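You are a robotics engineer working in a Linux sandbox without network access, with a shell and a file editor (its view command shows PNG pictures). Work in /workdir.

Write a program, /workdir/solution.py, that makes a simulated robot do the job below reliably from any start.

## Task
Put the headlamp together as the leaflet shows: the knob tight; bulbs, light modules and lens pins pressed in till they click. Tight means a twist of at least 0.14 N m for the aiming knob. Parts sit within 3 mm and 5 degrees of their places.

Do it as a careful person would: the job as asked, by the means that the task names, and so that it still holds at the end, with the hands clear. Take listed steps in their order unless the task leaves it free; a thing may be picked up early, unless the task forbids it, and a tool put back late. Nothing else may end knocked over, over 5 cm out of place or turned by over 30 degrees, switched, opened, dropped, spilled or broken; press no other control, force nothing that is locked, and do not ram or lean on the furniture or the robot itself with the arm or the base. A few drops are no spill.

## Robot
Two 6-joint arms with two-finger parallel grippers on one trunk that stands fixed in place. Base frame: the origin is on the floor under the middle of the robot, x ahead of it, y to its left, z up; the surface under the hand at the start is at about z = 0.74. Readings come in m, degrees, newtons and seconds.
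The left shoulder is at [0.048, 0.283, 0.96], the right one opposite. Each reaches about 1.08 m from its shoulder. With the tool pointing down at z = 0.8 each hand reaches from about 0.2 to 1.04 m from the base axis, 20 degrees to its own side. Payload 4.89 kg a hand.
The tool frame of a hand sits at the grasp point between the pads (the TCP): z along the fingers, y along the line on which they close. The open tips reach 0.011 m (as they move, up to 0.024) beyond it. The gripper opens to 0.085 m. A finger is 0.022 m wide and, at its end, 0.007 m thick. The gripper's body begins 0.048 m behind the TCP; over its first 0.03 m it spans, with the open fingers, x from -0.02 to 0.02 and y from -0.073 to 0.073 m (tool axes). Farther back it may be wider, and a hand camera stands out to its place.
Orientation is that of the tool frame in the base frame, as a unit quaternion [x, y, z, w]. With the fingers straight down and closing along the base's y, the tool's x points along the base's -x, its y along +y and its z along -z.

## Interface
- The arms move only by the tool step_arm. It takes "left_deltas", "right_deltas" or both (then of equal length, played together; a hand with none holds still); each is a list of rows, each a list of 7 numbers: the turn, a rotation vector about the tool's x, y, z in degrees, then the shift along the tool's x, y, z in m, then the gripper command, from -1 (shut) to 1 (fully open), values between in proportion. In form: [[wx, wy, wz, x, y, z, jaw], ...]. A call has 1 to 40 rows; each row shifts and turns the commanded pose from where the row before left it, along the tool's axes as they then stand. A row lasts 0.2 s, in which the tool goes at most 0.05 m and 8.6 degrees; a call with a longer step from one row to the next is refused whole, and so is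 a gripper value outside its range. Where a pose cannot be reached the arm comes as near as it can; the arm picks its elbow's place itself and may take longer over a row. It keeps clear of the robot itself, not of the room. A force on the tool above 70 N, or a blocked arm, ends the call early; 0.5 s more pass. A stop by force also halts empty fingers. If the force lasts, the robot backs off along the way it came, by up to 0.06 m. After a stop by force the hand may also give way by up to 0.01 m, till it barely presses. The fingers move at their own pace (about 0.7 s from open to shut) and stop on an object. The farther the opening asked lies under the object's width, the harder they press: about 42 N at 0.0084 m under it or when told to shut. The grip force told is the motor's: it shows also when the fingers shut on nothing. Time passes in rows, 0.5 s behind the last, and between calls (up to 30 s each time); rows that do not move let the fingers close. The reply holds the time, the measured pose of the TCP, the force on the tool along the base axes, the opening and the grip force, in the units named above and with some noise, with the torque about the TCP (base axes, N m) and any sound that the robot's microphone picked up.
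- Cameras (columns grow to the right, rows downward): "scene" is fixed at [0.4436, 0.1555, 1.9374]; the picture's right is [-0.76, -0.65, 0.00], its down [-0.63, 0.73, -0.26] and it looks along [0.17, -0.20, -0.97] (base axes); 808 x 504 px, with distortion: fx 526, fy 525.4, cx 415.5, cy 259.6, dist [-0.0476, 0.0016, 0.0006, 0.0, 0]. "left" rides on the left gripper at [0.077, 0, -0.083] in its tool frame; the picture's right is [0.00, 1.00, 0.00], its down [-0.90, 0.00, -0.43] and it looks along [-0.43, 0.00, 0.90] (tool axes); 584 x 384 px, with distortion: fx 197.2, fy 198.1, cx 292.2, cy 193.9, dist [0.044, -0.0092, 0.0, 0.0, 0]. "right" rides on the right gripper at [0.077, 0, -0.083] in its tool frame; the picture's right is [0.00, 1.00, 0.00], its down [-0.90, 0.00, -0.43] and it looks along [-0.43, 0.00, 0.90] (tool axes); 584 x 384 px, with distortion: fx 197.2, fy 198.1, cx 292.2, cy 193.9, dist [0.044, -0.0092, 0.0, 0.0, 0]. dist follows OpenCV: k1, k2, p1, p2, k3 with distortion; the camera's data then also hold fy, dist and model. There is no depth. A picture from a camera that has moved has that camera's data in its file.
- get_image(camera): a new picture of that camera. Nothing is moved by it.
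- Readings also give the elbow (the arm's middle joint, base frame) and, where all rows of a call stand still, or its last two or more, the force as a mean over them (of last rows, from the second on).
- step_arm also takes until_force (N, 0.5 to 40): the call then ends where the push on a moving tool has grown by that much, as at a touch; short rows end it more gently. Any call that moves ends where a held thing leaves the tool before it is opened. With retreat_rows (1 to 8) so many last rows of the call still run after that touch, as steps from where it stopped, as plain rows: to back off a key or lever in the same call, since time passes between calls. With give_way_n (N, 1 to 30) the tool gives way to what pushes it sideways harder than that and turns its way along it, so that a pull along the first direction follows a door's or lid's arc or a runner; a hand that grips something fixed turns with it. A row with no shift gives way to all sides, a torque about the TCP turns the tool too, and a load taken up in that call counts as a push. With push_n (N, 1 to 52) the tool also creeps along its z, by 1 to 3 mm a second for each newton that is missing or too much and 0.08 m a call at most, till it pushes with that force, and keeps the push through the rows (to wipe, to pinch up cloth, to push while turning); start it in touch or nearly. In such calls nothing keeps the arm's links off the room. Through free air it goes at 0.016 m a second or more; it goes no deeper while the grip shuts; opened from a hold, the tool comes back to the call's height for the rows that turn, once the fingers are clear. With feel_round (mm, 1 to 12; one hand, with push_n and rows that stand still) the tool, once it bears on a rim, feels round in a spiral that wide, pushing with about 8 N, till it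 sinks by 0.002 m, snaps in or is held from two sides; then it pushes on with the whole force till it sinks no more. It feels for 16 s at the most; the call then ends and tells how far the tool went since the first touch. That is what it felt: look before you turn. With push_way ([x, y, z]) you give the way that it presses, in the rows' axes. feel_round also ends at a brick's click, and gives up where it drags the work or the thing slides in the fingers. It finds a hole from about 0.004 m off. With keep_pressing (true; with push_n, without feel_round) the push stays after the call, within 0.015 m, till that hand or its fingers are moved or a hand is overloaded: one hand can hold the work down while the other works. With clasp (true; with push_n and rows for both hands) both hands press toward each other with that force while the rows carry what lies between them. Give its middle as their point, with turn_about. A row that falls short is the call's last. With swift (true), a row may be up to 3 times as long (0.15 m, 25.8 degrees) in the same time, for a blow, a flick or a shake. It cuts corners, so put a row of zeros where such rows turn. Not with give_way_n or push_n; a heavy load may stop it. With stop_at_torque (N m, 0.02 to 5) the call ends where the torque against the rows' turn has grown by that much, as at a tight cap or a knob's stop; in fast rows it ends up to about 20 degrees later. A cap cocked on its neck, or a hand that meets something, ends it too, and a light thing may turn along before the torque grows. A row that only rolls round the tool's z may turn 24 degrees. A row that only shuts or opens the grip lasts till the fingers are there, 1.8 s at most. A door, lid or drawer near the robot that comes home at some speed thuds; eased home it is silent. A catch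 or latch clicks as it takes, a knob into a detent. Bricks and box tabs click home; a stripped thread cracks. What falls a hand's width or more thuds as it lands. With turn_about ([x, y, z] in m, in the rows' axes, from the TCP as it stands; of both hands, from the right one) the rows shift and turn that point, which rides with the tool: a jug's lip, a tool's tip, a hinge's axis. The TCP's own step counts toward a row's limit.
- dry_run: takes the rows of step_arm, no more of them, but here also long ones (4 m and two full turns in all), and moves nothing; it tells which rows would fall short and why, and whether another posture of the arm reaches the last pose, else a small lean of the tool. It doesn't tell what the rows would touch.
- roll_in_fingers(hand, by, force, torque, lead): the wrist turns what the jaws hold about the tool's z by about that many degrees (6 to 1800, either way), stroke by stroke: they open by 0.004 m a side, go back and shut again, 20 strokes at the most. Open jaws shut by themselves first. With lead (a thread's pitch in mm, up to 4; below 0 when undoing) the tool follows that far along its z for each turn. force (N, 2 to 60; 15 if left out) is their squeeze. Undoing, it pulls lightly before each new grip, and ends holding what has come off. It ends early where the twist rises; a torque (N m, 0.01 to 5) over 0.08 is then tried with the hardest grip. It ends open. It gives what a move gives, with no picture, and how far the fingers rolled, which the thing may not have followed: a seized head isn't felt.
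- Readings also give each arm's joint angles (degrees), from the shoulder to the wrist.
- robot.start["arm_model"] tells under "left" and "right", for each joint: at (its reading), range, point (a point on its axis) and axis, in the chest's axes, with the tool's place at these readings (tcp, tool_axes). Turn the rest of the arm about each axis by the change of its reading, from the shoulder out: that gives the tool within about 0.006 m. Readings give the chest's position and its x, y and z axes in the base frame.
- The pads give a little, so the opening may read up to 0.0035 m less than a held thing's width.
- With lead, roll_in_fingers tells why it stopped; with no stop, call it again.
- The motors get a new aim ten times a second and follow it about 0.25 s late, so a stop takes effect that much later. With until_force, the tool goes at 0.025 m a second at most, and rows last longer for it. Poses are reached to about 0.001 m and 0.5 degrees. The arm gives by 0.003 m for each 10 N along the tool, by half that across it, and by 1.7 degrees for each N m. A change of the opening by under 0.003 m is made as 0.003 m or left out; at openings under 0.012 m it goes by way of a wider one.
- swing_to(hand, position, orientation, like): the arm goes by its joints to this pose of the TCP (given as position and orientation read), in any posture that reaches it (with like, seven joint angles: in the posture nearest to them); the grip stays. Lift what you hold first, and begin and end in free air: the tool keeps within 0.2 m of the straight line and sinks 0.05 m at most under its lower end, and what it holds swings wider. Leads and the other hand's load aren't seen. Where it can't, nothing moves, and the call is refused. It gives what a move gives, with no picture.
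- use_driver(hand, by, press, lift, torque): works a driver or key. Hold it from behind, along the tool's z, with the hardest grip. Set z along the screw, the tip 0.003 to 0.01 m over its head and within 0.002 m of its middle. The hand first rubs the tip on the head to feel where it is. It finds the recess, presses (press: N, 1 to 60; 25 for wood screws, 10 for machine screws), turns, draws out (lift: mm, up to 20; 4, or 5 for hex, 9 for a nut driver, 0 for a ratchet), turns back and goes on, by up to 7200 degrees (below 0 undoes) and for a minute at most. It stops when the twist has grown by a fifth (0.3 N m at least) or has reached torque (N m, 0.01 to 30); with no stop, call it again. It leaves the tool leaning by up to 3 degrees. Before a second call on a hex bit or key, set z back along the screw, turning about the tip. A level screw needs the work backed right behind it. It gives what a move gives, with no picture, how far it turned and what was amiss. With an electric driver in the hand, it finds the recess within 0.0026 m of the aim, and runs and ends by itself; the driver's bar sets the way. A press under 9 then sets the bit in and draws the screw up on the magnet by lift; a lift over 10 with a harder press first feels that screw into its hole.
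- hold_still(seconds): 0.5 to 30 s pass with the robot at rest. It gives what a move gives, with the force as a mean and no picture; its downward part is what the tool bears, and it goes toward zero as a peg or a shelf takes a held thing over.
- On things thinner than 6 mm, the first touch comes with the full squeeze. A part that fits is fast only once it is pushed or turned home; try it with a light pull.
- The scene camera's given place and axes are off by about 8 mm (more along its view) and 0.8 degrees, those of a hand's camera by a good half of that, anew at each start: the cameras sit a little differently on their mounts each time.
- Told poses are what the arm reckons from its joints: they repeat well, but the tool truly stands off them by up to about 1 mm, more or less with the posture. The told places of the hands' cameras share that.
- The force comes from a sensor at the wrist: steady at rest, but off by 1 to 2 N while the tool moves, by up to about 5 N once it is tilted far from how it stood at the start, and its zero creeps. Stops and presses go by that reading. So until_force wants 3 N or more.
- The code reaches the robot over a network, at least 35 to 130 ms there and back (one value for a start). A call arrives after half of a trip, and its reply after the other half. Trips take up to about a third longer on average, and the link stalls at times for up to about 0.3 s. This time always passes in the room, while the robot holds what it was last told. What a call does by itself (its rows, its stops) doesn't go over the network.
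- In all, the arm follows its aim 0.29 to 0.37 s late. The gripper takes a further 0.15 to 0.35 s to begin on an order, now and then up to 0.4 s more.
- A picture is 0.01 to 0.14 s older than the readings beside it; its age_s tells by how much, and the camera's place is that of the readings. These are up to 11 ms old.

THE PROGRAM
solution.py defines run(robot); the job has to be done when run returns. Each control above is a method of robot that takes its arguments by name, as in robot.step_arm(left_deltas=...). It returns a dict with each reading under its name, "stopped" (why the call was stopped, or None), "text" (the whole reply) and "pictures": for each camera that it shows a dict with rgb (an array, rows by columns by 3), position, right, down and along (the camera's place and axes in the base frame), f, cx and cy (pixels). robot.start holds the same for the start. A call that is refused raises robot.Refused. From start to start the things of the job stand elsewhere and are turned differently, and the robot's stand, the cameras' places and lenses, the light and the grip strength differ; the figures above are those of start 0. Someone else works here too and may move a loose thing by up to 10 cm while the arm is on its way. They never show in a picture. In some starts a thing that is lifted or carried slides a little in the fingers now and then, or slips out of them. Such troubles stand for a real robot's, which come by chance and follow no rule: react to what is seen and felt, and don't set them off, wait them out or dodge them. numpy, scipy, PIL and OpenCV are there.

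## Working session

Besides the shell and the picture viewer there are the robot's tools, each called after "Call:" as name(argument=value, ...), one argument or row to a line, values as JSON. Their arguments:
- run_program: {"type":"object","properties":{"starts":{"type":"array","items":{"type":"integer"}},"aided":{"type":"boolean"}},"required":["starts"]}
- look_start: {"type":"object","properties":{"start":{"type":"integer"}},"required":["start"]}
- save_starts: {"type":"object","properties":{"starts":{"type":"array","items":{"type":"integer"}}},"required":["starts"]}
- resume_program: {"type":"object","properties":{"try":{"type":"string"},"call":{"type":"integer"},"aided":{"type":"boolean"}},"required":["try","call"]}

Start 0 reads:
time_s: 0.0
left_position: [0.6248, 0.2348, 1.0968]
left_orientation: [0.0, 1.0, 0.0, 0.0]
left_contact_force: [0.0, 0.0, 0.0]
left_torque: [0.0, 0.0, 0.0]
left_opening: 0.0851
left_gripper_force: 0.2
left_joint angles: [5.1, 12.0, 0.0, 83.4, 95.5, 90.0, 5.1]
left_elbow: [0.1479, 0.4052, 1.3761]
right_position: [0.5918, -0.2481, 1.0846]
right_orientation: [0.001, 1.0, 0.0, 0.0]
right_contact_force: [0.0, 0.0, 0.0]
right_torque: [0.0, 0.0, 0.0]
right_opening: 0.0851
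right_gripper_force: 0.1
right_joint angles: [4.0, 7.4, 0.0, 90.6, 98.0, 90.0, 4.1]
right_elbow: [0.1139, -0.4089, 1.381]
chest position: [0.0, -0.0, 0.9599]
chest axes: [[1.0, -0.0002, 0.0], [0.0002, 1.0, 0.0], [0.0, 0.0, 1.0]]
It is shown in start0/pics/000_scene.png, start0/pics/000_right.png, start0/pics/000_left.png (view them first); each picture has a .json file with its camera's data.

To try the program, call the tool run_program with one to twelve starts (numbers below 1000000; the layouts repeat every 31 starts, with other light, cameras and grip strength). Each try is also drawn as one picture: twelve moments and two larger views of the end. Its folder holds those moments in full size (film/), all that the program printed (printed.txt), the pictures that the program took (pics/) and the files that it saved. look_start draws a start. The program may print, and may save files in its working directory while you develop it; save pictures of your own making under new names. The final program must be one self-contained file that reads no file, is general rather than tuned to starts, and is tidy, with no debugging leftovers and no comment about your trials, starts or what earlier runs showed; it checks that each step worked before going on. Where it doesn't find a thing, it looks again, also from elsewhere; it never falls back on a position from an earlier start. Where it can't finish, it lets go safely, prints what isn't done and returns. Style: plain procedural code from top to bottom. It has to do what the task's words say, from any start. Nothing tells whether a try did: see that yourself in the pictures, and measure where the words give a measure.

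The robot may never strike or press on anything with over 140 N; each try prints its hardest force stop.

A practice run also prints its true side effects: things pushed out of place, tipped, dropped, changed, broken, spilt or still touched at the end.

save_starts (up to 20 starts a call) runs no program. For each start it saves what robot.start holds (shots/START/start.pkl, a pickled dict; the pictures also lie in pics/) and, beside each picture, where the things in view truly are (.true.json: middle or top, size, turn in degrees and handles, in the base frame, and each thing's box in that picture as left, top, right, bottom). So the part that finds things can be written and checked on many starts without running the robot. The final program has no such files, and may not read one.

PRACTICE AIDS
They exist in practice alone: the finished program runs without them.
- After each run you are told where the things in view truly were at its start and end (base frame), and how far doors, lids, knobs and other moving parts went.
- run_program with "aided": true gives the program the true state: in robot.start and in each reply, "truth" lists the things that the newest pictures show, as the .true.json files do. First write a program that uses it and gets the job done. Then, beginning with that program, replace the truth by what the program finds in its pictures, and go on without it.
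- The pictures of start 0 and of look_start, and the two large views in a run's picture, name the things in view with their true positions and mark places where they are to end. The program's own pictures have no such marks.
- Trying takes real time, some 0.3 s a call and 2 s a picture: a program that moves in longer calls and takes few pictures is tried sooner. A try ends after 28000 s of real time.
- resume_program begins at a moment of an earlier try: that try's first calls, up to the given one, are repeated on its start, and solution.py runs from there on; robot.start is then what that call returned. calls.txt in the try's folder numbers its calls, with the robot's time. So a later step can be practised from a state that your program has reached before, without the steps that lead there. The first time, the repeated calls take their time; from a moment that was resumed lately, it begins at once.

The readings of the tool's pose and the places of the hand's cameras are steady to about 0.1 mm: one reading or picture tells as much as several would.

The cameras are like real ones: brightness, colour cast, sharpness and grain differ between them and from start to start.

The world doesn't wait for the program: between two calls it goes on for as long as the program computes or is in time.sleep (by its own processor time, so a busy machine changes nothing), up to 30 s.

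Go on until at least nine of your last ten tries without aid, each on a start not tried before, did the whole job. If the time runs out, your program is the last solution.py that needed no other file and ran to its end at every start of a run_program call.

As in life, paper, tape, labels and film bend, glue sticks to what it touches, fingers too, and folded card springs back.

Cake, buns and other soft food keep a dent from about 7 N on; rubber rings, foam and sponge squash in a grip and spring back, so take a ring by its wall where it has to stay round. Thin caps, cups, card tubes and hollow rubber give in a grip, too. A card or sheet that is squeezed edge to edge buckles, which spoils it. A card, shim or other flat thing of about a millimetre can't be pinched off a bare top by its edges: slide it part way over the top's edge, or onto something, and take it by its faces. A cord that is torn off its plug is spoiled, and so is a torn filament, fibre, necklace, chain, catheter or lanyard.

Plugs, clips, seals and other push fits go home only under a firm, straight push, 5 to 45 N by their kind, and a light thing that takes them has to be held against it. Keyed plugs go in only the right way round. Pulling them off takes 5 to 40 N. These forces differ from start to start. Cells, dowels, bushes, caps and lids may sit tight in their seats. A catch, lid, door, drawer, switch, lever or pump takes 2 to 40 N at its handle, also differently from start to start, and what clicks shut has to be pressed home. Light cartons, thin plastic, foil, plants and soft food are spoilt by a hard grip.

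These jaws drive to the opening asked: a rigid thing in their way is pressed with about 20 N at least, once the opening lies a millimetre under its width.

```bash
cd /workdir; ls -laR . | head -50; cat start0/pics/*.json; nproc; python3 -V
```

```text
.:
total 16
drwxr-xr-x  4 agent agent 4096 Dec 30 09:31 .
drwxr-xr-x 22 root  root  4096 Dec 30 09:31 ..
drwxr-xr-x  2 agent agent 4096 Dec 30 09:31 pics
drwxr-xr-x  3 agent agent 4096 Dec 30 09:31 start0

./pics:
total 8
drwxr-xr-x 2 agent agent 4096 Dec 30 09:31 .
drwxr-xr-x 4 agent agent 4096 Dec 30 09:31 ..

./start0:
total 12
drwxr-xr-x 3 agent agent 4096 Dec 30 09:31 .
drwxr-xr-x 4 agent agent 4096 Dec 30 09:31 ..
drwxr-xr-x 2 agent agent 4096 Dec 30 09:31 pics

./start0/pics:
total 1284
drwxr-xr-x 2 agent agent   4096 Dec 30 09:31 .
drwxr-xr-x 3 agent agent   4096 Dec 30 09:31 ..
-rw-r--r-- 1 agent agent    264 Jan  1  1970 000_left.json
-rw-r--r-- 1 agent agent 322502 Jan  1  1970 000_left.png
-rw-r--r-- 1 agent agent    269 Jan  1  1970 000_right.json
-rw-r--r-- 1 agent agent 368373 Jan  1  1970 000_right.png
-rw-r--r-- 1 agent agent    272 Jan  1  1970 000_scene.json
-rw-r--r-- 1 agent agent 601891 Jan  1  1970 000_scene.png
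{"position": [0.5488, 0.2338, 1.1801], "right": [0.0019, 1.0, 0.0], "down": [0.9017, -0.0017, 0.4324], "along": [0.4324, -0.0007, -0.9017], "f": 197.2, "cx": 292.2, "cy": 193.9, "fy": 198.1, "dist": [0.044, -0.0092, 0.0, 0.0, 0], "model": "radial", "age_s": 0.024}{"position": [0.5149, -0.2479, 1.1682], "right": [0.0023, 1.0, -0.0001], "down": [0.9021, -0.0021, 0.4315], "along": [0.4315, -0.0011, -0.9021], "f": 197.2, "cx": 292.2, "cy": 193.9, "fy": 198.1, "dist": [0.044, -0.0092, 0.0, 0.0, 0], "model": "radial", "age_s": 0.021}{"position": [0.4436, 0.1555, 1.9374], "right": [-0.76, -0.6499, 0.0], "down": [-0.6279, 0.7343, -0.2581], "along": [0.1677, -0.1962, -0.9661], "f": 526.0, "cx": 415.5, "cy": 259.6, "fy": 525.4, "dist": [-0.0476, 0.0016, 0.0006, 0.0, 0], "model": "radial", "age_s": 0.024}2
Python 3.13.15
```

View /workdir/start0/pics/000_scene.png

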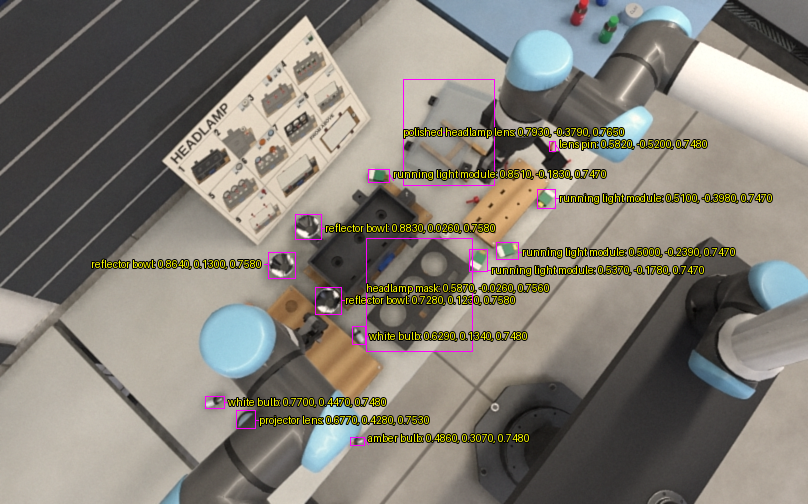

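View /workdir/start0/pics/000_right.png

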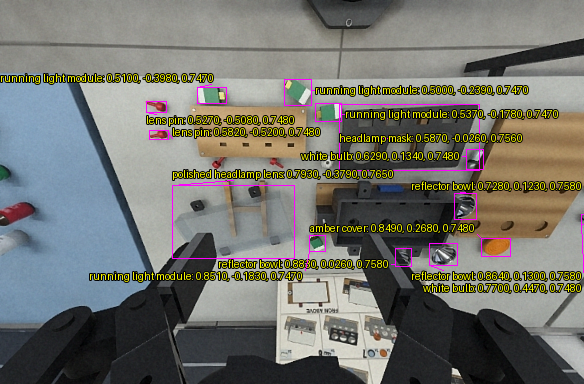

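View /workdir/start0/pics/000_left.png

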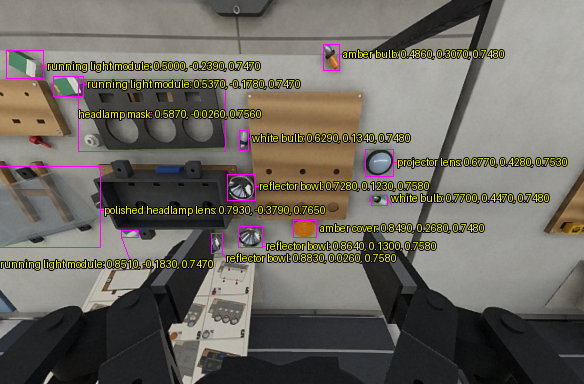

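Call:
save_starts(
  starts=[0,1,2,3,4,5,6,7,8,9,10,11,12,13,14,15,16,17,18,19],
)

```text
shots/0: start.pkl, pics/000_scene.true.json, pics/000_right.true.json, pics/000_left.true.json
shots/1: start.pkl, pics/000_scene.true.json, pics/000_right.true.json, pics/000_left.true.json
shots/2: start.pkl, pics/000_scene.true.json, pics/000_right.true.json, pics/000_left.true.json
shots/3: start.pkl, pics/000_scene.true.json, pics/000_right.true.json, pics/000_left.true.json
shots/4: start.pkl, pics/000_scene.true.json, pics/000_right.true.json, pics/000_left.true.json
shots/5: start.pkl, pics/000_scene.true.json, pics/000_right.true.json, pics/000_left.true.json
shots/6: start.pkl, pics/000_scene.true.json, pics/000_right.true.json, pics/000_left.true.json
shots/7: start.pkl, pics/000_scene.true.json, pics/000_right.true.json, pics/000_left.true.json
shots/8: start.pkl, pics/000_scene.true.json, pics/000_right.true.json, pics/000_left.true.json
shots/9: start.pkl, pics/000_scene.true.json, pics/000_right.true.json, pics/000_left.true.json
shots/10: start.pkl, pics/000_scene.true.json, pics/000_right.true.json, pics/000_left.true.json
shots/11: start.pkl, pics/000_scene.true.json, pics/000_right.true.json, pics/000_left.true.json
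shots/12: start.pkl, pics/000_scene.true.json, pics/000_right.true.json, pics/000_left.true.json
shots/13: start.pkl, pics/000_scene.true.json, pics/000_right.true.json, pics/000_left.true.json
shots/14: start.pkl, pics/000_scene.true.json, pics/000_right.true.json, pics/000_left.true.json
shots/15: start.pkl, pics/000_scene.true.json, pics/000_right.true.json, pics/000_left.true.json
shots/16: start.pkl, pics/000_scene.true.json, pics/000_right.true.json, pics/000_left.true.json
shots/17: start.pkl, pics/000_scene.true.json, pics/000_right.true.json, pics/000_left.true.json
shots/18: start.pkl, pics/000_scene.true.json, pics/000_right.true.json, pics/000_left.true.json
shots/19: start.pkl, pics/000_scene.true.json, pics/000_right.true.json, pics/000_left.true.json
```

Call:
look_start(
  start=1,
)

```text
time_s: 0.0
left_position: [0.6663, 0.2079, 1.0324]
left_orientation: [0.0, 1.0, 0.0, 0.0]
left_contact_force: [0.0, 0.0, 0.0]
left_torque: [0.0, 0.0, 0.0]
left_opening: 0.0851
left_gripper_force: 0.0
left_joint angles: [7.3, 20.0, 0.0, 82.5, 102.6, 90.0, 7.3]
left_elbow: [0.204, 0.3951, 1.3591]
right_position: [0.5777, -0.3617, 1.0244]
right_orientation: [0.0, 1.0, 0.0, 0.0]
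right_contact_force: [0.0, 0.0, 0.0]
right_torque: [0.0, 0.0, 0.0]
right_opening: 0.0851
right_gripper_force: 0.0
right_joint angles: [-8.4, 4.0, 0.0, 103.5, 107.5, 90.0, -8.5]
right_elbow: [0.0901, -0.417, 1.3841]
chest position: [-0.0, -0.0001, 0.9598]
chest axes: [[1.0, 0.0, 0.0], [0.0, 1.0, 0.0], [0.0, 0.0, 1.0]]
pictures: runs/002_start1/pics/000_scene.png, runs/002_start1/pics/000_right.png, runs/002_start1/pics/000_left.png
```

```bash
cd /workdir; ls shots/0 shots/0/pics; cat shots/0/pics/000_scene.true.json; echo; cat shots/0/pics/000_left.true.json; echo; python3 -c "
import pickle
d=pickle.load(open('shots/0/start.pkl','rb'))
for k,v in d.items():
    if k=='pictures':
        for c,p in v.items(): print(c,{a:(b if a!='rgb' else b.shape) for a,b in p.items()})
    else: print(k,':',v)
"
```

```text
shots/0:
pics
start.pkl

shots/0/pics:
000_left.json
000_left.png
000_left.true.json
000_right.json
000_right.png
000_right.true.json
000_scene.json
000_scene.png
000_scene.true.json
{"time_s": 0.0, "things": [{"name": "reflector bowl", "centre": [0.728, 0.123, 0.758], "size": [0.058, 0.058, 0.036], "yaw": -6.0, "tilt": 0, "foot_top_z": [0.74, 0.776], "box": [315, 287, 341, 314]}, {"name": "reflector bowl", "centre": [0.864, 0.13, 0.758], "size": [0.058, 0.058, 0.036], "yaw": 83.0, "tilt": 0, "foot_top_z": [0.74, 0.776], "box": [268, 252, 295, 278]}, {"name": "reflector bowl", "centre": [0.883, 0.026, 0.758], "size": [0.058, 0.058, 0.036], "yaw": 155.0, "tilt": 0, "foot_top_z": [0.74, 0.776], "box": [295, 214, 321, 239]}, {"name": "projector lens", "centre": [0.677, 0.428, 0.753], "size": [0.058, 0.058, 0.026], "yaw": -37.0, "tilt": 0, "foot_top_z": [0.74, 0.766], "box": [236, 410, 255, 428]}, {"name": "amber cover", "centre": [0.849, 0.268, 0.748], "size": [0.058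, 0.058, 0.015], "yaw": -155.0, "tilt": 0, "foot_top_z": [0.74, 0.755]}, {"name": "headlamp mask", "centre": [0.587, -0.026, 0.756], "size": [0.242, 0.118, 0.005], "yaw": -88.0, "tilt": 0, "foot_top_z": [0.754, 0.759], "box": [366, 238, 472, 351]}, {"name": "polished headlamp lens", "centre": [0.793, -0.379, 0.765], "size": [0.252, 0.176, 0.033], "yaw": 105.0, "tilt": 5, "foot_top_z": [0.74, 0.789], "box": [403, 79, 494, 185]}, {"name": "white bulb", "centre": [0.77, 0.447, 0.748], "size": [0.018, 0.018, 0.04], "yaw": 122.0, "tilt": 96, "foot_top_z": [0.736, 0.761], "box": [205, 396, 224, 408]}, {"name": "white bulb", "centre": [0.629, 0.134, 0.748], "size": [0.018, 0.018, 0.04], "yaw": 104.0, "tilt": 96, "foot_top_z": [0.736, 0.761], "box": [352, 326, 365, 344]}, {"name": "amber bulb", "centre": [0.486, 0.307, 0.748], "size": [0.018, 0.018, 0.04], "yaw": 98.0, "tilt": 96, "foot_top_z": [0.736, 0.761], "box": [350, 437, 364, 445]}, {"name": "running light module", "centre": [0.537, -0.178, 0.747], "size": [0.026, 0.014, 0.048], "yaw": -170.0, "tilt": 90, "foot_top_z": [0.74, 0.754], "box": [469, 249, 487, 271]}, {"name": "running light module", "centre": [0.851, -0.183, 0.747], "size": [0.026, 0.014, 0.048], "yaw": 121.0, "tilt": 90, "foot_top_z": [0.74, 0.754], "box": [368, 169, 389, 182]}, {"name": "running light module", "centre": [0.5, -0.239, 0.747], "size": [0.026, 0.014, 0.048], "yaw": 148.0, "tilt": 90, "foot_top_z": [0.74, 0.754], "box": [496, 242, 518, 259]}, {"name": "running light module", "centre": [0.51, -0.398, 0.747], "size": [0.026, 0.014, 0.048], "yaw": 0.0, "tilt": 90, "foot_top_z": [0.74, 0.754], "box": [537, 189, 555, 208]}, {"name": "lens pin", "centre": [0.527, -0.508, 0.748], "size": [0.016, 0.016, 0.031], "yaw": -107.0, "tilt": 90, "foot_top_z":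 [0.74, 0.756]}, {"name": "lens pin", "centre": [0.582, -0.52, 0.748], "size": [0.016, 0.016, 0.031], "yaw": -79.0, "tilt": 90, "foot_top_z": [0.74, 0.756], "box": [549, 141, 555, 151]}]}
{"time_s": 0.0, "things": [{"name": "reflector bowl", "centre": [0.728, 0.123, 0.758], "size": [0.058, 0.058, 0.036], "yaw": -6.0, "tilt": 0, "foot_top_z": [0.74, 0.776], "box": [227, 174, 255, 200]}, {"name": "reflector bowl", "centre": [0.864, 0.13, 0.758], "size": [0.058, 0.058, 0.036], "yaw": 83.0, "tilt": 0, "foot_top_z": [0.74, 0.776], "box": [238, 226, 262, 247]}, {"name": "reflector bowl", "centre": [0.883, 0.026, 0.758], "size": [0.058, 0.058, 0.036], "yaw": 155.0, "tilt": 0, "foot_top_z": [0.74, 0.776], "box": [211, 233, 222, 253]}, {"name": "projector lens", "centre": [0.677, 0.428, 0.753], "size": [0.058, 0.058, 0.026], "yaw": -37.0, "tilt": 0, "foot_top_z": [0.74, 0.766], "box": [365, 149, 393, 176]}, {"name": "amber cover", "centre": [0.849, 0.268, 0.748], "size": [0.058, 0.058, 0.015], "yaw": -155.0, "tilt": 0, "foot_top_z": [0.74, 0.755], "box": [293, 220, 316, 237]}, {"name": "headlamp mask", "centre": [0.587, -0.026, 0.756], "size": [0.242, 0.118, 0.005], "yaw": -88.0, "tilt": 0, "foot_top_z": [0.754, 0.759], "box": [78, 79, 225, 151]}, {"name": "polished headlamp lens", "centre": [0.793, -0.379, 0.765], "size": [0.252, 0.176, 0.033], "yaw": 105.0, "tilt": 5, "foot_top_z": [0.74, 0.789], "box": [-6, 166, 100, 247]}, {"name": "white bulb", "centre": [0.77, 0.447, 0.748], "size": [0.018, 0.018, 0.04], "yaw": 122.0, "tilt": 96, "foot_top_z": [0.736, 0.761], "box": [371, 195, 387, 205]}, {"name": "white bulb", "centre": [0.629, 0.134, 0.748], "size": [0.018, 0.018, 0.04], "yaw": 104.0, "tilt": 96, "foot_top_z": [0.736, 0.761], "box": [239, 130, 248, 150]}, {"name": "amber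 bulb", "centre": [0.486, 0.307, 0.748], "size": [0.018, 0.018, 0.04], "yaw": 98.0, "tilt": 96, "foot_top_z": [0.736, 0.761], "box": [323, 44, 339, 70]}, {"name": "running light module", "centre": [0.537, -0.178, 0.747], "size": [0.026, 0.014, 0.048], "yaw": -170.0, "tilt": 90, "foot_top_z": [0.74, 0.754], "box": [53, 76, 83, 96]}, {"name": "running light module", "centre": [0.851, -0.183, 0.747], "size": [0.026, 0.014, 0.048], "yaw": 121.0, "tilt": 90, "foot_top_z": [0.74, 0.754], "box": [121, 230, 138, 237]}, {"name": "running light module", "centre": [0.5, -0.239, 0.747], "size": [0.026, 0.014, 0.048], "yaw": 148.0, "tilt": 90, "foot_top_z": [0.74, 0.754], "box": [6, 50, 43, 78]}, {"name": "running light module", "centre": [0.51, -0.398, 0.747], "size": [0.026, 0.014, 0.048], "yaw": 0.0, "tilt": 90, "foot_top_z": [0.74, 0.754]}, {"name": "lens pin", "centre": [0.527, -0.508, 0.748], "size": [0.016, 0.016, 0.031], "yaw": -107.0, "tilt": 90, "foot_top_z": [0.74, 0.756]}, {"name": "lens pin", "centre": [0.582, -0.52, 0.748], "size": [0.016, 0.016, 0.031], "yaw": -79.0, "tilt": 90, "foot_top_z": [0.74, 0.756]}]}
stopped : None
text : time_s: 0.0
left_position: [0.6248, 0.2348, 1.0968]
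left_orientation: [0.0, 1.0, 0.0, 0.0]
left_contact_force: [0.0, 0.0, 0.0]
left_torque: [0.0, 0.0, 0.0]
left_opening: 0.0851
left_gripper_force: 0.2
left_joint angles: [5.1, 12.0, 0.0, 83.4, 95.5, 90.0, 5.1]
left_elbow: [0.1479, 0.4052, 1.3761]
right_position: [0.5918, -0.2481, 1.0846]
right_orientation: [0.001, 1.0, 0.0, 0.0]
right_contact_force: [0.0, 0.0, 0.0]
right_torque: [0.0, 0.0, 0.0]
right_opening: 0.0851
right_gripper_force: 0.1
right_joint angles: [4.0, 7.4, 0.0, 90.6, 98.0, 90.0, 4.1]
right_elbow: [0.1139, -0.4089, 1.381]
chest position: [0.0, -0.0, 0.9599]
chest axes: [[1.0, -0.0002, 0.0], [0.0002, 1.0, 0.0], [0.0, 0.0, 1.0]]
time_s : 0.0
left_position : [0.6248, 0.2348, 1.0968]
left_orientation : [0.0, 1.0, 0.0, 0.0]
left_contact_force : [0.0, 0.0, 0.0]
left_torque : [0.0, 0.0, 0.0]
left_opening : 0.0851
left_gripper_force : 0.2
left_joint angles : [5.1, 12.0, 0.0, 83.4, 95.5, 90.0, 5.1]
left_elbow : [0.1479, 0.4052, 1.3761]
right_position : [0.5918, -0.2481, 1.0846]
right_orientation : [0.001, 1.0, 0.0, 0.0]
right_contact_force : [0.0, 0.0, 0.0]
right_torque : [0.0, 0.0, 0.0]
right_opening : 0.0851
right_gripper_force : 0.1
right_joint angles : [4.0, 7.4, 0.0, 90.6, 98.0, 90.0, 4.1]
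right_elbow : [0.1139, -0.4089, 1.381]
chest position : [0.0, -0.0, 0.9599]
chest axes : [[1.0, -0.0002, 0.0], [0.0002, 1.0, 0.0], [0.0, 0.0, 1.0]]
scene {'position': array([0.4436, 0.1555, 1.9374]), 'right': array([-0.76  , -0.6499,  0.    ]), 'down': array([-0.6279,  0.7343, -0.2581]), 'along': array([ 0.1677, -0.1962, -0.9661]), 'f': 526.0, 'cx': 415.5, 'cy': 259.6, 'fy': 525.4, 'dist': array([-0.0476,  0.0016,  0.0006,  0.    ,  0.    ]), 'model': 'radial', 'age_s': 0.024, 'rgb': (504, 808, 3)}
right {'position': array([ 0.5149, -0.2479,  1.1682]), 'right': array([ 2.3e-03,  1.0e+00, -1.0e-04]), 'down': array([ 0.9021, -0.0021,  0.4315]), 'along': array([ 0.4315, -0.0011, -0.9021]), 'f': 197.2, 'cx': 292.2, 'cy': 193.9, 'fy': 198.1, 'dist': array([ 0.044 , -0.0092,  0.    ,  0.    ,  0.    ]), 'model': 'radial', 'age_s': 0.021, 'rgb': (384, 584, 3)}
left {'position': array([0.5488, 0.2338, 1.1801]), 'right': array([0.0019, 1.    , 0.    ]), 'down': array([ 0.9017, -0.0017,  0.4324]), 'along': array([ 4.324e-01, -7.000e-04, -9.017e-01]), 'f': 197.2, 'cx': 292.2, 'cy': 193.9, 'fy': 198.1, 'dist': array([ 0.044 , -0.0092,  0.    ,  0.    ,  0.    ]), 'model': 'radial', 'age_s': 0.024, 'rgb': (384, 584, 3)}
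arm_model : {'left': {'at': [5.11, 12.04, 0.0, 83.36, 95.45, 90.0, 5.09], 'range': [[-170.0, 170.0], [-95.0, 112.0], [0.0, 0.0], [2.0, 164.0], [-66.0, 273.0], [-170.0, 170.0], [-175.0, 175.0]], 'point': [[0.06, 0.42, 0.0], [0.0477, 0.2825, 0.0], [0.0477, 0.2825, 0.0], [0.1477, 0.4051, 0.4156], [0.5364, 0.3703, 0.3787], [0.5251, 0.2438, 0.3787], [0.6248, 0.2349, 0.2788]], 'axis': [[0.0, 0.0, -1.0], [0.0891, 0.996, 0.0], [0.0, 0.0, 0.0], [0.0891, 0.996, 0.0], [-0.0891, -0.996, 0.0], [0.996, -0.0891, 0.0009], [-0.0009, 0.0001, 1.0]], 'slides': [False, False, False, False, False, False, False], 'tcp': [0.6249, 0.2349, 0.1368], 'tool_axes': [[-1.0, 0.0005, -0.0009], [0.0005, 1.0, -0.0001], [0.0009, -0.0001, -1.0]]}, 'right': {'at': [4.05, 7.39, 0.0, 90.63, 98.01, 90.01, 4.09], 'range': [[-170.0, 170.0], [-95.0, 112.0], [0.0, 0.0], [2.0, 164.0], [-66.0, 273.0], [-170.0, 170.0], [-175.0, 175.0]], 'point': [[0.06, -0.42, 0.0], [0.0503, -0.2823, 0.0], [0.0503, -0.2823, 0.0], [0.114, -0.4092, 0.4215], [0.5012, -0.3818, 0.3668], [0.4923, -0.2551, 0.3668], [0.592, -0.2481, 0.2668]], 'axis': [[0.0, 0.0, 1.0], [-0.0706, 0.9975, 0.0], [0.0, 0.0, 0.0], [-0.0706, 0.9975, 0.0], [0.0706, -0.9975, 0.0], [-0.9975, -0.0706, 0.0001], [-0.0001, -0.0003, -1.0]], 'slides': [False, False, False, False, False, False, False], 'tcp': [0.592, -0.2481, 0.1247], 'tool_axes': [[-1.0, 0.0008, 0.0001], [0.0008, 1.0, -0.0003], [-0.0001, -0.0003, -1.0]]}}
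```

View /workdir/runs/002_start1/pics/000_scene.png

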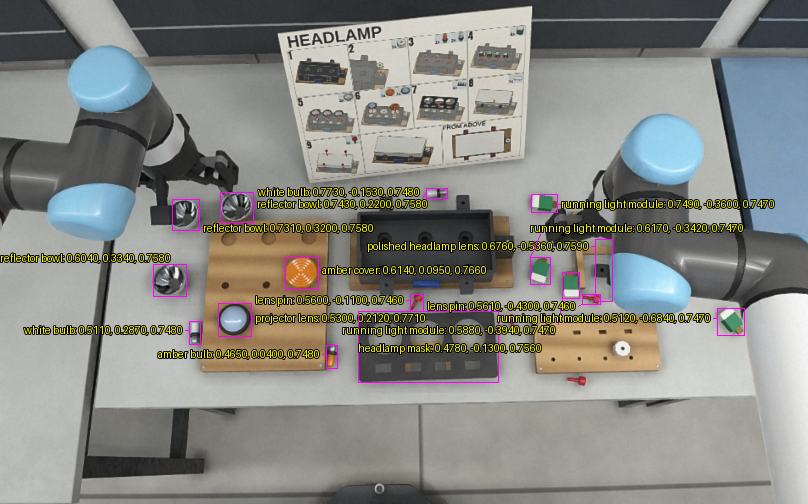

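View /workdir/shots/0/pics/000_scene.png

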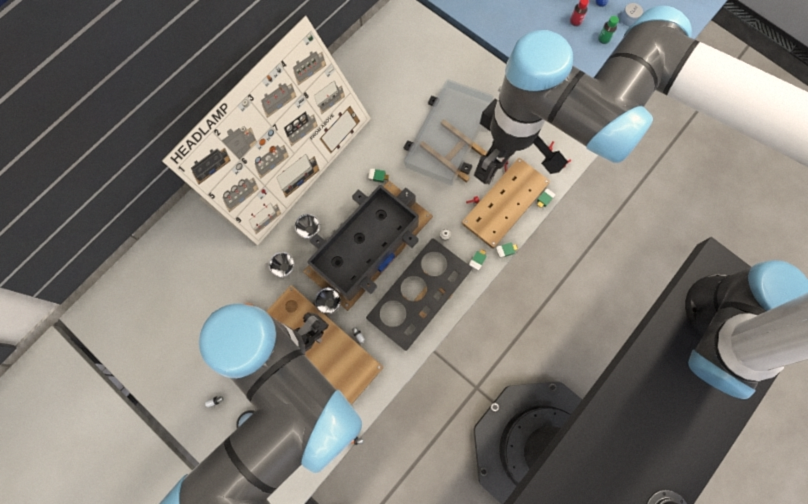

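```bash
cd /workdir; mkdir -p dev view; cat > dev/mont.py <<'E'
import sys,cv2,numpy as np
def mont(files,out,cols=2,scale=1.0):
    ims=[cv2.imread(f) if isinstance(f,str) else f for f in files]
    ims=[cv2.resize(i,None,fx=scale,fy=scale,interpolation=cv2.INTER_CUBIC if scale>1 else cv2.INTER_AREA) for i in ims]
    h=max(i.shape[0] for i in ims);w=max(i.shape[1] for i in ims)
    rows=(len(ims)+cols-1)//cols
    M=np.zeros((rows*h,cols*w,3),np.uint8)
    for k,i in enumerate(ims):
        M[k//cols*h:k//cols*h+i.shape[0],k%cols*w:k%cols*w+i.shape[1]]=i
    cv2.imwrite(out,M)
if __name__=='__main__':
    mont(sys.argv[4:],sys.argv[1],int(sys.argv[2]),float(sys.argv[3]))
E
python3 dev/mont.py view/a.png 2 1 shots/{2,3,4,5,6,7}/pics/000_scene.png
python3 - <<'E'
import json,glob
for s in range(6):
    seen={}
    for c in ['scene','left','right']:
        for t in json.load(open(f'/workdir/shots/{s}/pics/000_{c}.true.json'))['things']:
            t.pop('box',None)
            seen[(t['name'],tuple(t['centre']))]=t
    print('---',s)
    for k in sorted(seen): 
        t=seen[k];print(t['name'],t['centre'],t['size'],t.get('yaw'),t.get('tilt'),t.get('foot_top_z'),{a:b for a,b in t.items() if a not in('name','centre','size','yaw','tilt','foot_top_z')})
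E
```

```text
--- 0
amber bulb [0.486, 0.307, 0.748] [0.018, 0.018, 0.04] 98.0 96 [0.736, 0.761] {}
amber cover [0.849, 0.268, 0.748] [0.058, 0.058, 0.015] -155.0 0 [0.74, 0.755] {}
headlamp mask [0.587, -0.026, 0.756] [0.242, 0.118, 0.005] -88.0 0 [0.754, 0.759] {}
lens pin [0.527, -0.508, 0.748] [0.016, 0.016, 0.031] -107.0 90 [0.74, 0.756] {}
lens pin [0.582, -0.52, 0.748] [0.016, 0.016, 0.031] -79.0 90 [0.74, 0.756] {}
polished headlamp lens [0.793, -0.379, 0.765] [0.252, 0.176, 0.033] 105.0 5 [0.74, 0.789] {}
projector lens [0.677, 0.428, 0.753] [0.058, 0.058, 0.026] -37.0 0 [0.74, 0.766] {}
reflector bowl [0.728, 0.123, 0.758] [0.058, 0.058, 0.036] -6.0 0 [0.74, 0.776] {}
reflector bowl [0.864, 0.13, 0.758] [0.058, 0.058, 0.036] 83.0 0 [0.74, 0.776] {}
reflector bowl [0.883, 0.026, 0.758] [0.058, 0.058, 0.036] 155.0 0 [0.74, 0.776] {}
running light module [0.5, -0.239, 0.747] [0.026, 0.014, 0.048] 148.0 90 [0.74, 0.754] {}
running light module [0.51, -0.398, 0.747] [0.026, 0.014, 0.048] 0.0 90 [0.74, 0.754] {}
running light module [0.537, -0.178, 0.747] [0.026, 0.014, 0.048] -170.0 90 [0.74, 0.754] {}
running light module [0.851, -0.183, 0.747] [0.026, 0.014, 0.048] 121.0 90 [0.74, 0.754] {}
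white bulb [0.629, 0.134, 0.748] [0.018, 0.018, 0.04] 104.0 96 [0.736, 0.761] {}
white bulb [0.77, 0.447, 0.748] [0.018, 0.018, 0.04] 122.0 96 [0.736, 0.761] {}
--- 1
amber bulb [0.465, 0.04, 0.748] [0.018, 0.018, 0.04] 109.0 96 [0.736, 0.761] {}
amber cover [0.614, 0.095, 0.766] [0.058, 0.058, 0.015] 80.0 0 [0.758, 0.773] {}
headlamp mask [0.478, -0.13, 0.756] [0.242, 0.118, 0.005] -89.0 0 [0.754, 0.759] {}
lens pin [0.56, -0.11, 0.746] [0.016, 0.016, 0.031] -115.0 76 [0.732, 0.761] {}
lens pin [0.561, -0.43, 0.746] [0.016, 0.016, 0.031] 166.0 76 [0.735, 0.758] {}
polished headlamp lens [0.676, -0.536, 0.759] [0.252, 0.176, 0.033] 175.0 2 [0.74, 0.779] {}
projector lens [0.53, 0.212, 0.771] [0.058, 0.058, 0.026] 1.0 0 [0.758, 0.784] {}
reflector bowl [0.604, 0.334, 0.758] [0.058, 0.058, 0.036] -90.0 0 [0.74, 0.776] {}
reflector bowl [0.731, 0.32, 0.758] [0.058, 0.058, 0.036] 121.0 0 [0.74, 0.776] {}
reflector bowl [0.743, 0.22, 0.758] [0.058, 0.058, 0.036] 106.0 0 [0.74, 0.776] {}
running light module [0.512, -0.684, 0.747] [0.026, 0.014, 0.048] 124.0 90 [0.74, 0.754] {}
running light module [0.588, -0.394, 0.747] [0.026, 0.014, 0.048] -92.0 90 [0.74, 0.754] {}
running light module [0.617, -0.342, 0.747] [0.026, 0.014, 0.048] -110.0 90 [0.74, 0.754] {}
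running light module [0.749, -0.36, 0.747] [0.026, 0.014, 0.048] 172.0 90 [0.74, 0.754] {}
white bulb [0.511, 0.287, 0.748] [0.018, 0.018, 0.04] 67.0 96 [0.736, 0.761] {}
white bulb [0.773, -0.153, 0.748] [0.018, 0.018, 0.04] 31.0 96 [0.736, 0.761] {}
--- 2
amber bulb [0.79, 0.261, 0.748] [0.018, 0.018, 0.04] -136.0 96 [0.736, 0.761] {}
amber cover [0.422, 0.107, 0.758] [0.058, 0.058, 0.015] -106.0 29 [0.735, 0.782] {}
headlamp mask [0.48, -0.03, 0.756] [0.242, 0.118, 0.005] -90.0 0 [0.754, 0.759] {}
lens pin [0.414, -0.2, 0.748] [0.016, 0.016, 0.031] 24.0 90 [0.74, 0.756] {}
lens pin [0.458, -0.187, 0.748] [0.016, 0.016, 0.031] 92.0 90 [0.74, 0.756] {}
polished headlamp lens [0.751, -0.372, 0.766] [0.252, 0.176, 0.033] 1.0 4 [0.739, 0.794] {}
projector lens [0.491, 0.259, 0.771] [0.058, 0.058, 0.026] -84.0 0 [0.758, 0.784] {}
reflector bowl [0.519, 0.397, 0.758] [0.058, 0.058, 0.036] -22.0 0 [0.74, 0.776] {}
reflector bowl [0.644, 0.421, 0.758] [0.058, 0.058, 0.036] -158.0 0 [0.74, 0.776] {}
reflector bowl [0.745, 0.133, 0.758] [0.058, 0.058, 0.036] 138.0 0 [0.74, 0.776] {}
running light module [0.437, -0.486, 0.747] [0.026, 0.014, 0.048] -13.0 90 [0.74, 0.754] {}
running light module [0.497, -0.342, 0.77] [0.026, 0.014, 0.048] -90.0 0 [0.746, 0.794] {}
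running light module [0.575, -0.242, 0.747] [0.026, 0.014, 0.048] 26.0 90 [0.74, 0.754] {}
running light module [0.615, -0.554, 0.747] [0.026, 0.014, 0.048] 37.0 90 [0.74, 0.754] {}
white bulb [0.565, 0.131, 0.748] [0.018, 0.018, 0.04] 118.0 96 [0.736, 0.761] {}
white bulb [0.739, 0.229, 0.748] [0.018, 0.018, 0.04] 6.0 96 [0.736, 0.761] {}
--- 3
amber bulb [0.709, 0.177, 0.748] [0.018, 0.018, 0.04] -86.0 96 [0.736, 0.761] {}
amber cover [0.598, -0.054, 0.748] [0.058, 0.058, 0.015] 148.0 0 [0.74, 0.755] {}
headlamp mask [0.58, 0.02, 0.756] [0.242, 0.118, 0.005] -90.0 0 [0.754, 0.759] {}
lens pin [0.662, 0.016, 0.746] [0.016, 0.016, 0.031] 175.0 76 [0.732, 0.761] {}
lens pin [0.689, -0.195, 0.748] [0.016, 0.016, 0.031] 175.0 90 [0.74, 0.756] {}
polished headlamp lens [0.825, -0.302, 0.765] [0.252, 0.176, 0.033] -89.0 5 [0.74, 0.789] {}
projector lens [0.833, 0.429, 0.764] [0.058, 0.058, 0.026] -21.0 31 [0.732, 0.796] {}
reflector bowl [0.667, 0.46, 0.758] [0.058, 0.058, 0.036] 152.0 0 [0.74, 0.776] {}
reflector bowl [0.882, 0.334, 0.758] [0.058, 0.058, 0.036] 159.0 0 [0.74, 0.776] {}
reflector bowl [0.884, 0.225, 0.758] [0.058, 0.058, 0.036] -127.0 0 [0.74, 0.776] {}
running light module [0.521, -0.146, 0.747] [0.026, 0.014, 0.048] 180.0 90 [0.74, 0.754] {}
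running light module [0.593, -0.141, 0.747] [0.026, 0.014, 0.048] -148.0 90 [0.74, 0.754] {}
running light module [0.685, -0.436, 0.747] [0.026, 0.014, 0.048] 12.0 90 [0.74, 0.754] {}
running light module [0.702, -0.124, 0.755] [0.026, 0.014, 0.048] -99.0 90 [0.748, 0.762] {}
white bulb [0.564, 0.468, 0.748] [0.018, 0.018, 0.04] 127.0 96 [0.736, 0.761] {}
white bulb [0.576, 0.173, 0.748] [0.018, 0.018, 0.04] 70.0 96 [0.736, 0.761] {}
--- 4
amber bulb [0.599, 0.255, 0.757] [0.018, 0.018, 0.04] 163.0 96 [0.745, 0.768] {}
amber cover [0.385, 0.138, 0.77] [0.058, 0.058, 0.015] 53.0 7 [0.757, 0.782] {}
headlamp mask [0.434, 0.16, 0.757] [0.242, 0.118, 0.005] -89.0 7 [0.74, 0.774] {}
lens pin [0.428, -0.004, 0.748] [0.016, 0.016, 0.031] 127.0 90 [0.74, 0.756] {}
lens pin [0.511, -0.043, 0.748] [0.016, 0.016, 0.031] -92.0 90 [0.74, 0.756] {}
polished headlamp lens [0.687, -0.251, 0.765] [0.252, 0.176, 0.033] -9.0 4 [0.739, 0.791] {}
projector lens [0.432, 0.263, 0.76] [0.058, 0.058, 0.026] -149.0 7 [0.743, 0.778] {}
reflector bowl [0.488, 0.552, 0.758] [0.058, 0.058, 0.036] -94.0 0 [0.74, 0.776] {}
reflector bowl [0.647, 0.565, 0.758] [0.058, 0.058, 0.036] 132.0 0 [0.74, 0.776] {}
reflector bowl [0.729, 0.395, 0.758] [0.058, 0.058, 0.036] -57.0 0 [0.74, 0.776] {}
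running light module [0.52, -0.305, 0.747] [0.026, 0.014, 0.048] 64.0 90 [0.74, 0.754] {}
running light module [0.575, -0.045, 0.754] [0.026, 0.014, 0.048] 3.0 109 [0.739, 0.768] {}
running light module [0.648, -0.092, 0.747] [0.026, 0.014, 0.048] -109.0 90 [0.74, 0.754] {}
running light module [0.709, -0.017, 0.747] [0.026, 0.014, 0.048] 61.0 90 [0.74, 0.754] {}
white bulb [0.366, 0.414, 0.748] [0.018, 0.018, 0.04] -103.0 96 [0.736, 0.761] {}
white bulb [0.665, 0.252, 0.757] [0.018, 0.018, 0.04] 164.0 96 [0.745, 0.768] {}
--- 5
amber bulb [0.805, 0.047, 0.748] [0.018, 0.018, 0.04] -108.0 96 [0.736, 0.761] {}
amber cover [0.474, 0.222, 0.748] [0.058, 0.058, 0.015] 130.0 0 [0.74, 0.755] {}
headlamp mask [0.53, 0.07, 0.756] [0.242, 0.118, 0.005] -90.0 0 [0.754, 0.759] {}
lens pin [0.582, -0.129, 0.748] [0.016, 0.016, 0.031] -95.0 90 [0.74, 0.756] {}
lens pin [0.844, -0.224, 0.748] [0.016, 0.016, 0.031] -14.0 90 [0.74, 0.756] {}
polished headlamp lens [0.705, -0.255, 0.77] [0.252, 0.176, 0.033] -90.0 0 [0.754, 0.787] {}
projector lens [0.715, 0.222, 0.763] [0.058, 0.058, 0.026] -99.0 4 [0.747, 0.779] {}
reflector bowl [0.552, 0.509, 0.758] [0.058, 0.058, 0.036] 137.0 0 [0.74, 0.776] {}
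reflector bowl [0.673, 0.529, 0.758] [0.058, 0.058, 0.036] -82.0 0 [0.74, 0.776] {}
reflector bowl [0.821, 0.336, 0.758] [0.058, 0.058, 0.036] -69.0 0 [0.74, 0.776] {}
running light module [0.441, -0.228, 0.747] [0.026, 0.014, 0.048] 133.0 90 [0.74, 0.754] {}
running light module [0.447, -0.147, 0.747] [0.026, 0.014, 0.048] -97.0 90 [0.74, 0.754] {}
running light module [0.449, -0.305, 0.747] [0.026, 0.014, 0.048] 174.0 90 [0.74, 0.754] {}
running light module [0.615, 0.068, 0.747] [0.026, 0.014, 0.048] -144.0 90 [0.74, 0.754] {}
white bulb [0.472, 0.433, 0.748] [0.018, 0.018, 0.04] -103.0 96 [0.736, 0.761] {}
white bulb [0.651, 0.224, 0.75] [0.018, 0.018, 0.04] 44.0 104 [0.736, 0.765] {}
```

View /workdir/view/a.png

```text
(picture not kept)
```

Call:
save_starts(
  starts=[20,21,22,23,24,25,26,27,28,29,30,31,32,33],
)

```text
shots/20: start.pkl, pics/000_scene.true.json, pics/000_right.true.json, pics/000_left.true.json
shots/21: start.pkl, pics/000_scene.true.json, pics/000_right.true.json, pics/000_left.true.json
shots/22: start.pkl, pics/000_scene.true.json, pics/000_right.true.json, pics/000_left.true.json
shots/23: start.pkl, pics/000_scene.true.json, pics/000_right.true.json, pics/000_left.true.json
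shots/24: start.pkl, pics/000_scene.true.json, pics/000_right.true.json, pics/000_left.true.json
shots/25: start.pkl, pics/000_scene.true.json, pics/000_right.true.json, pics/000_left.true.json
shots/26: start.pkl, pics/000_scene.true.json, pics/000_right.true.json, pics/000_left.true.json
shots/27: start.pkl, pics/000_scene.true.json, pics/000_right.true.json, pics/000_left.true.json
shots/28: start.pkl, pics/000_scene.true.json, pics/000_right.true.json, pics/000_left.true.json
shots/29: start.pkl, pics/000_scene.true.json, pics/000_right.true.json, pics/000_left.true.json
shots/30: start.pkl, pics/000_scene.true.json, pics/000_right.true.json, pics/000_left.true.json
shots/31: start.pkl, pics/000_scene.true.json, pics/000_right.true.json, pics/000_left.true.json
shots/32: start.pkl, pics/000_scene.true.json, pics/000_right.true.json, pics/000_left.true.json
shots/33: start.pkl, pics/000_scene.true.json, pics/000_right.true.json, pics/000_left.true.json
```

```bash
cd /workdir; python3 dev/mont.py view/a.png 2 1 shots/{8,9,10,11,12,13}/pics/000_scene.png
python3 - <<'E'
import cv2
im=cv2.imread('/workdir/shots/3/pics/000_scene.png')[0:150,295:535]
cv2.imwrite('/workdir/view/b.png',cv2.resize(im,None,fx=6,fy=6,interpolation=cv2.INTER_CUBIC))
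E
pip list 2>/dev/null; free -g
```

```text
               total        used        free      shared  buff/cache   available
Mem:               3           0           3           0           0           3
Swap:              0           0           0
```

View /workdir/view/b.png

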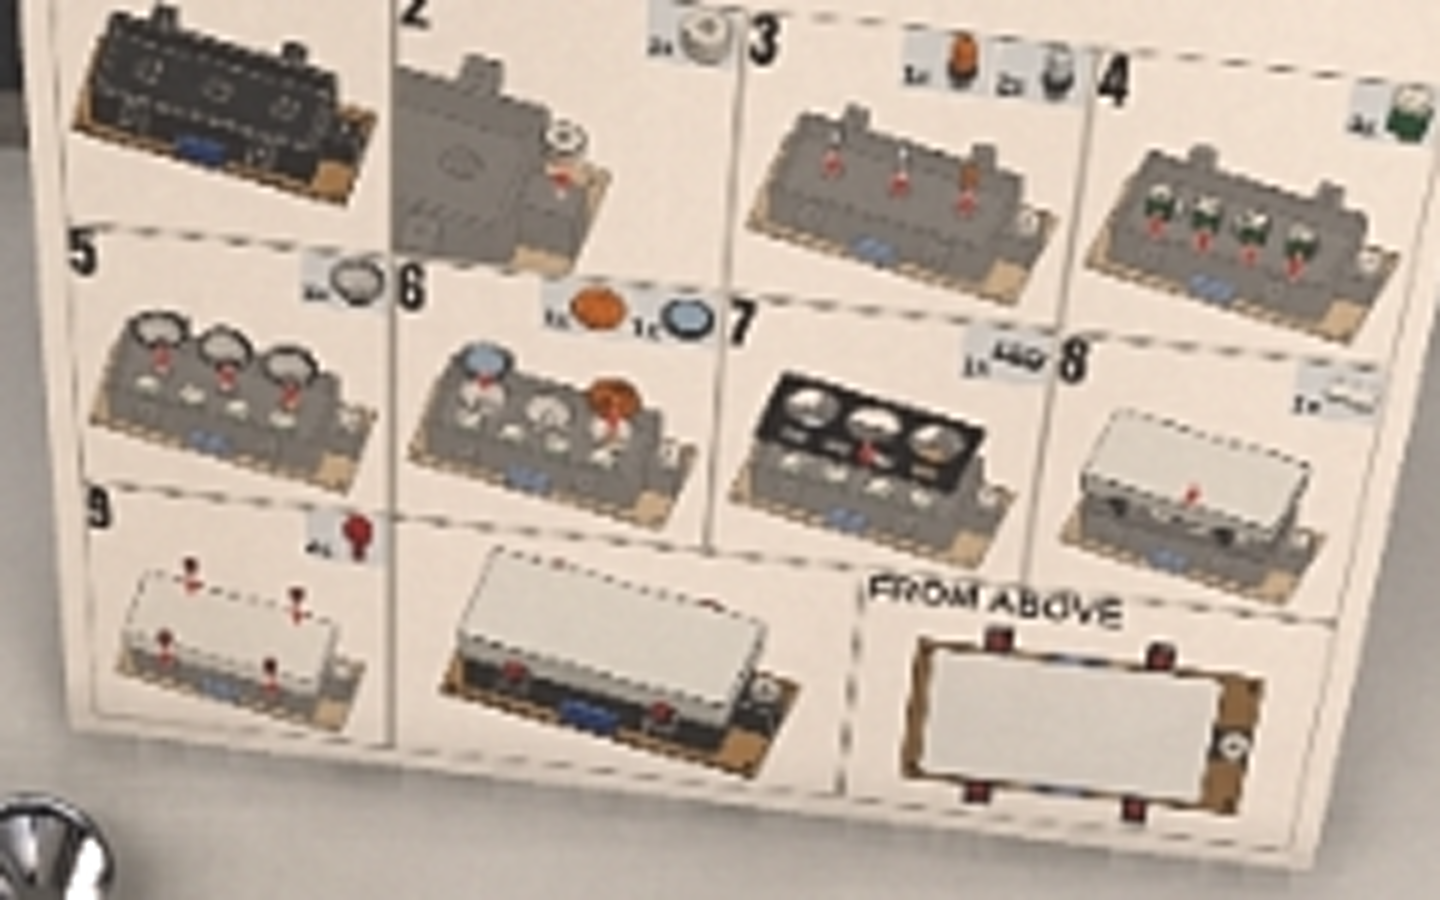

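```bash
cd /workdir; cat > dev/base0.py <<'E'
import numpy as np, cv2, pickle, time
from scipy.spatial.transform import Rotation as Rot
np.set_printoptions(precision=4,suppress=True,linewidth=160)
S={}
def upd(r):
    S['r']=r; return r
def pose(h):
    r=S['r']; return np.array(r[h+'_position'],float),Rot.from_quat(r[h+'_orientation']).as_matrix()
def down(yaw=0,pitch=0,roll=0):
    return Rot.from_euler('z',yaw,degrees=True).as_matrix()@np.diag([-1.,1,-1])@Rot.from_euler('yx',[pitch,roll],degrees=True).as_matrix()
def rows_to(p0,R0,p1,R1,jaw,v=0.04,w=8.0):
    rv=Rot.from_matrix(R0.T@R1).as_rotvec()
    n=max(1,int(np.ceil(max(np.linalg.norm(p1-p0)/v,np.degrees(np.linalg.norm(rv))/w))))
    rows=[];R=R0
    for i in range(n):
        rows.append([*np.degrees(rv/n),*(R.T@(p1-p0)/n),jaw]); R=R@Rot.from_rotvec(rv/n).as_matrix()
    return [[float(x) for x in r] for r in rows]
def go(h,p,R=None,jaw=None,v=0.04,**kw):
    p0,R0=pose(h)
    if R is None:R=R0
    if jaw is None: jaw=S.get('jaw'+h,1.0)
    S['jaw'+h]=jaw
    rows=rows_to(p0,R0,np.array(p,float),R,jaw,v)
    for i in range(0,len(rows),40):
        r=upd(S['robot'].step_arm(**{h+'_deltas':rows[i:i+40]},**kw))
        if r['stopped']: print('stopped',r['stopped']);break
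    p1,R1=pose(h)
    print(h,'go',np.array(p),'err',(p1-p)*1000,np.degrees(Rot.from_matrix(R.T@R1).magnitude()).round(2),'F',r[h+'_contact_force'],'t',r['time_s'],list(r['pictures']))
    return r
def snap(c,name):
    r=S['robot'].get_image(camera=c)
    pickle.dump(r,open(name+'.pkl','wb'))
    return r
E
cat > dev/e1.py <<'E'
def run(robot):
    S['robot']=robot; upd(robot.start)
    print(robot.start.get('truth'))
    t=time.time()
    r=go('right',[0.45,-0.55,1.05],down(0))
    print(r['text']); print(r.keys())
    r=go('left',[0.45,0.55,1.05],down(0))
    r=snap('scene','s0'); print(r['text'],r.keys())
    # leaflet
    go('left',[0.80,0.07,1.02],down(0,-20)); snap('left','l0')
    go('left',[0.84,0.10,0.98],down(0,-20)); snap('left','l1')
    go('left',[0.84,-0.05,0.98],down(0,-20)); snap('left','l2')
    go('left',[0.84,0.02,0.92],down(0,-20)); snap('left','l3')
    go('left',[0.76,0.02,0.95],down(0,0)); snap('left','h0')
    go('left',[0.78,0.02,0.88],down(0,0)); snap('left','h1')
    go('left',[0.78,-0.08,0.86],down(0,0)); snap('left','h2')
    go('left',[0.70,0.02,0.86],down(0,0)); snap('left','h3')
    go('left',[0.62,0.02,0.82],down(0,0)); snap('left','m0')
    go('left',[0.62,-0.13,0.81],down(0,0)); snap('left','m1')
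    go('left',[0.72,-0.14,0.84],down(0,0)); snap('left','m2')
    go('left',[0.62,0.17,0.84],down(0,0)); snap('left','b0')
    go('left',[0.89,0.27,0.84],down(0,0)); snap('left','b1')
    go('left',[0.7,0.45,1.0],down(0,0))
    go('right',[0.85,-0.3,0.88],down(0,0)); snap('right','r0')
    go('right',[0.74,-0.3,0.83],down(0,0)); snap('right','r1')
    go('right',[0.60,-0.3,0.83],down(0,0)); r=snap('right','r2')
    print(r.get('truth'))
    print(time.time()-t)
E
cat dev/base0.py dev/e1.py > solution.py
```

```text
(no output)
```

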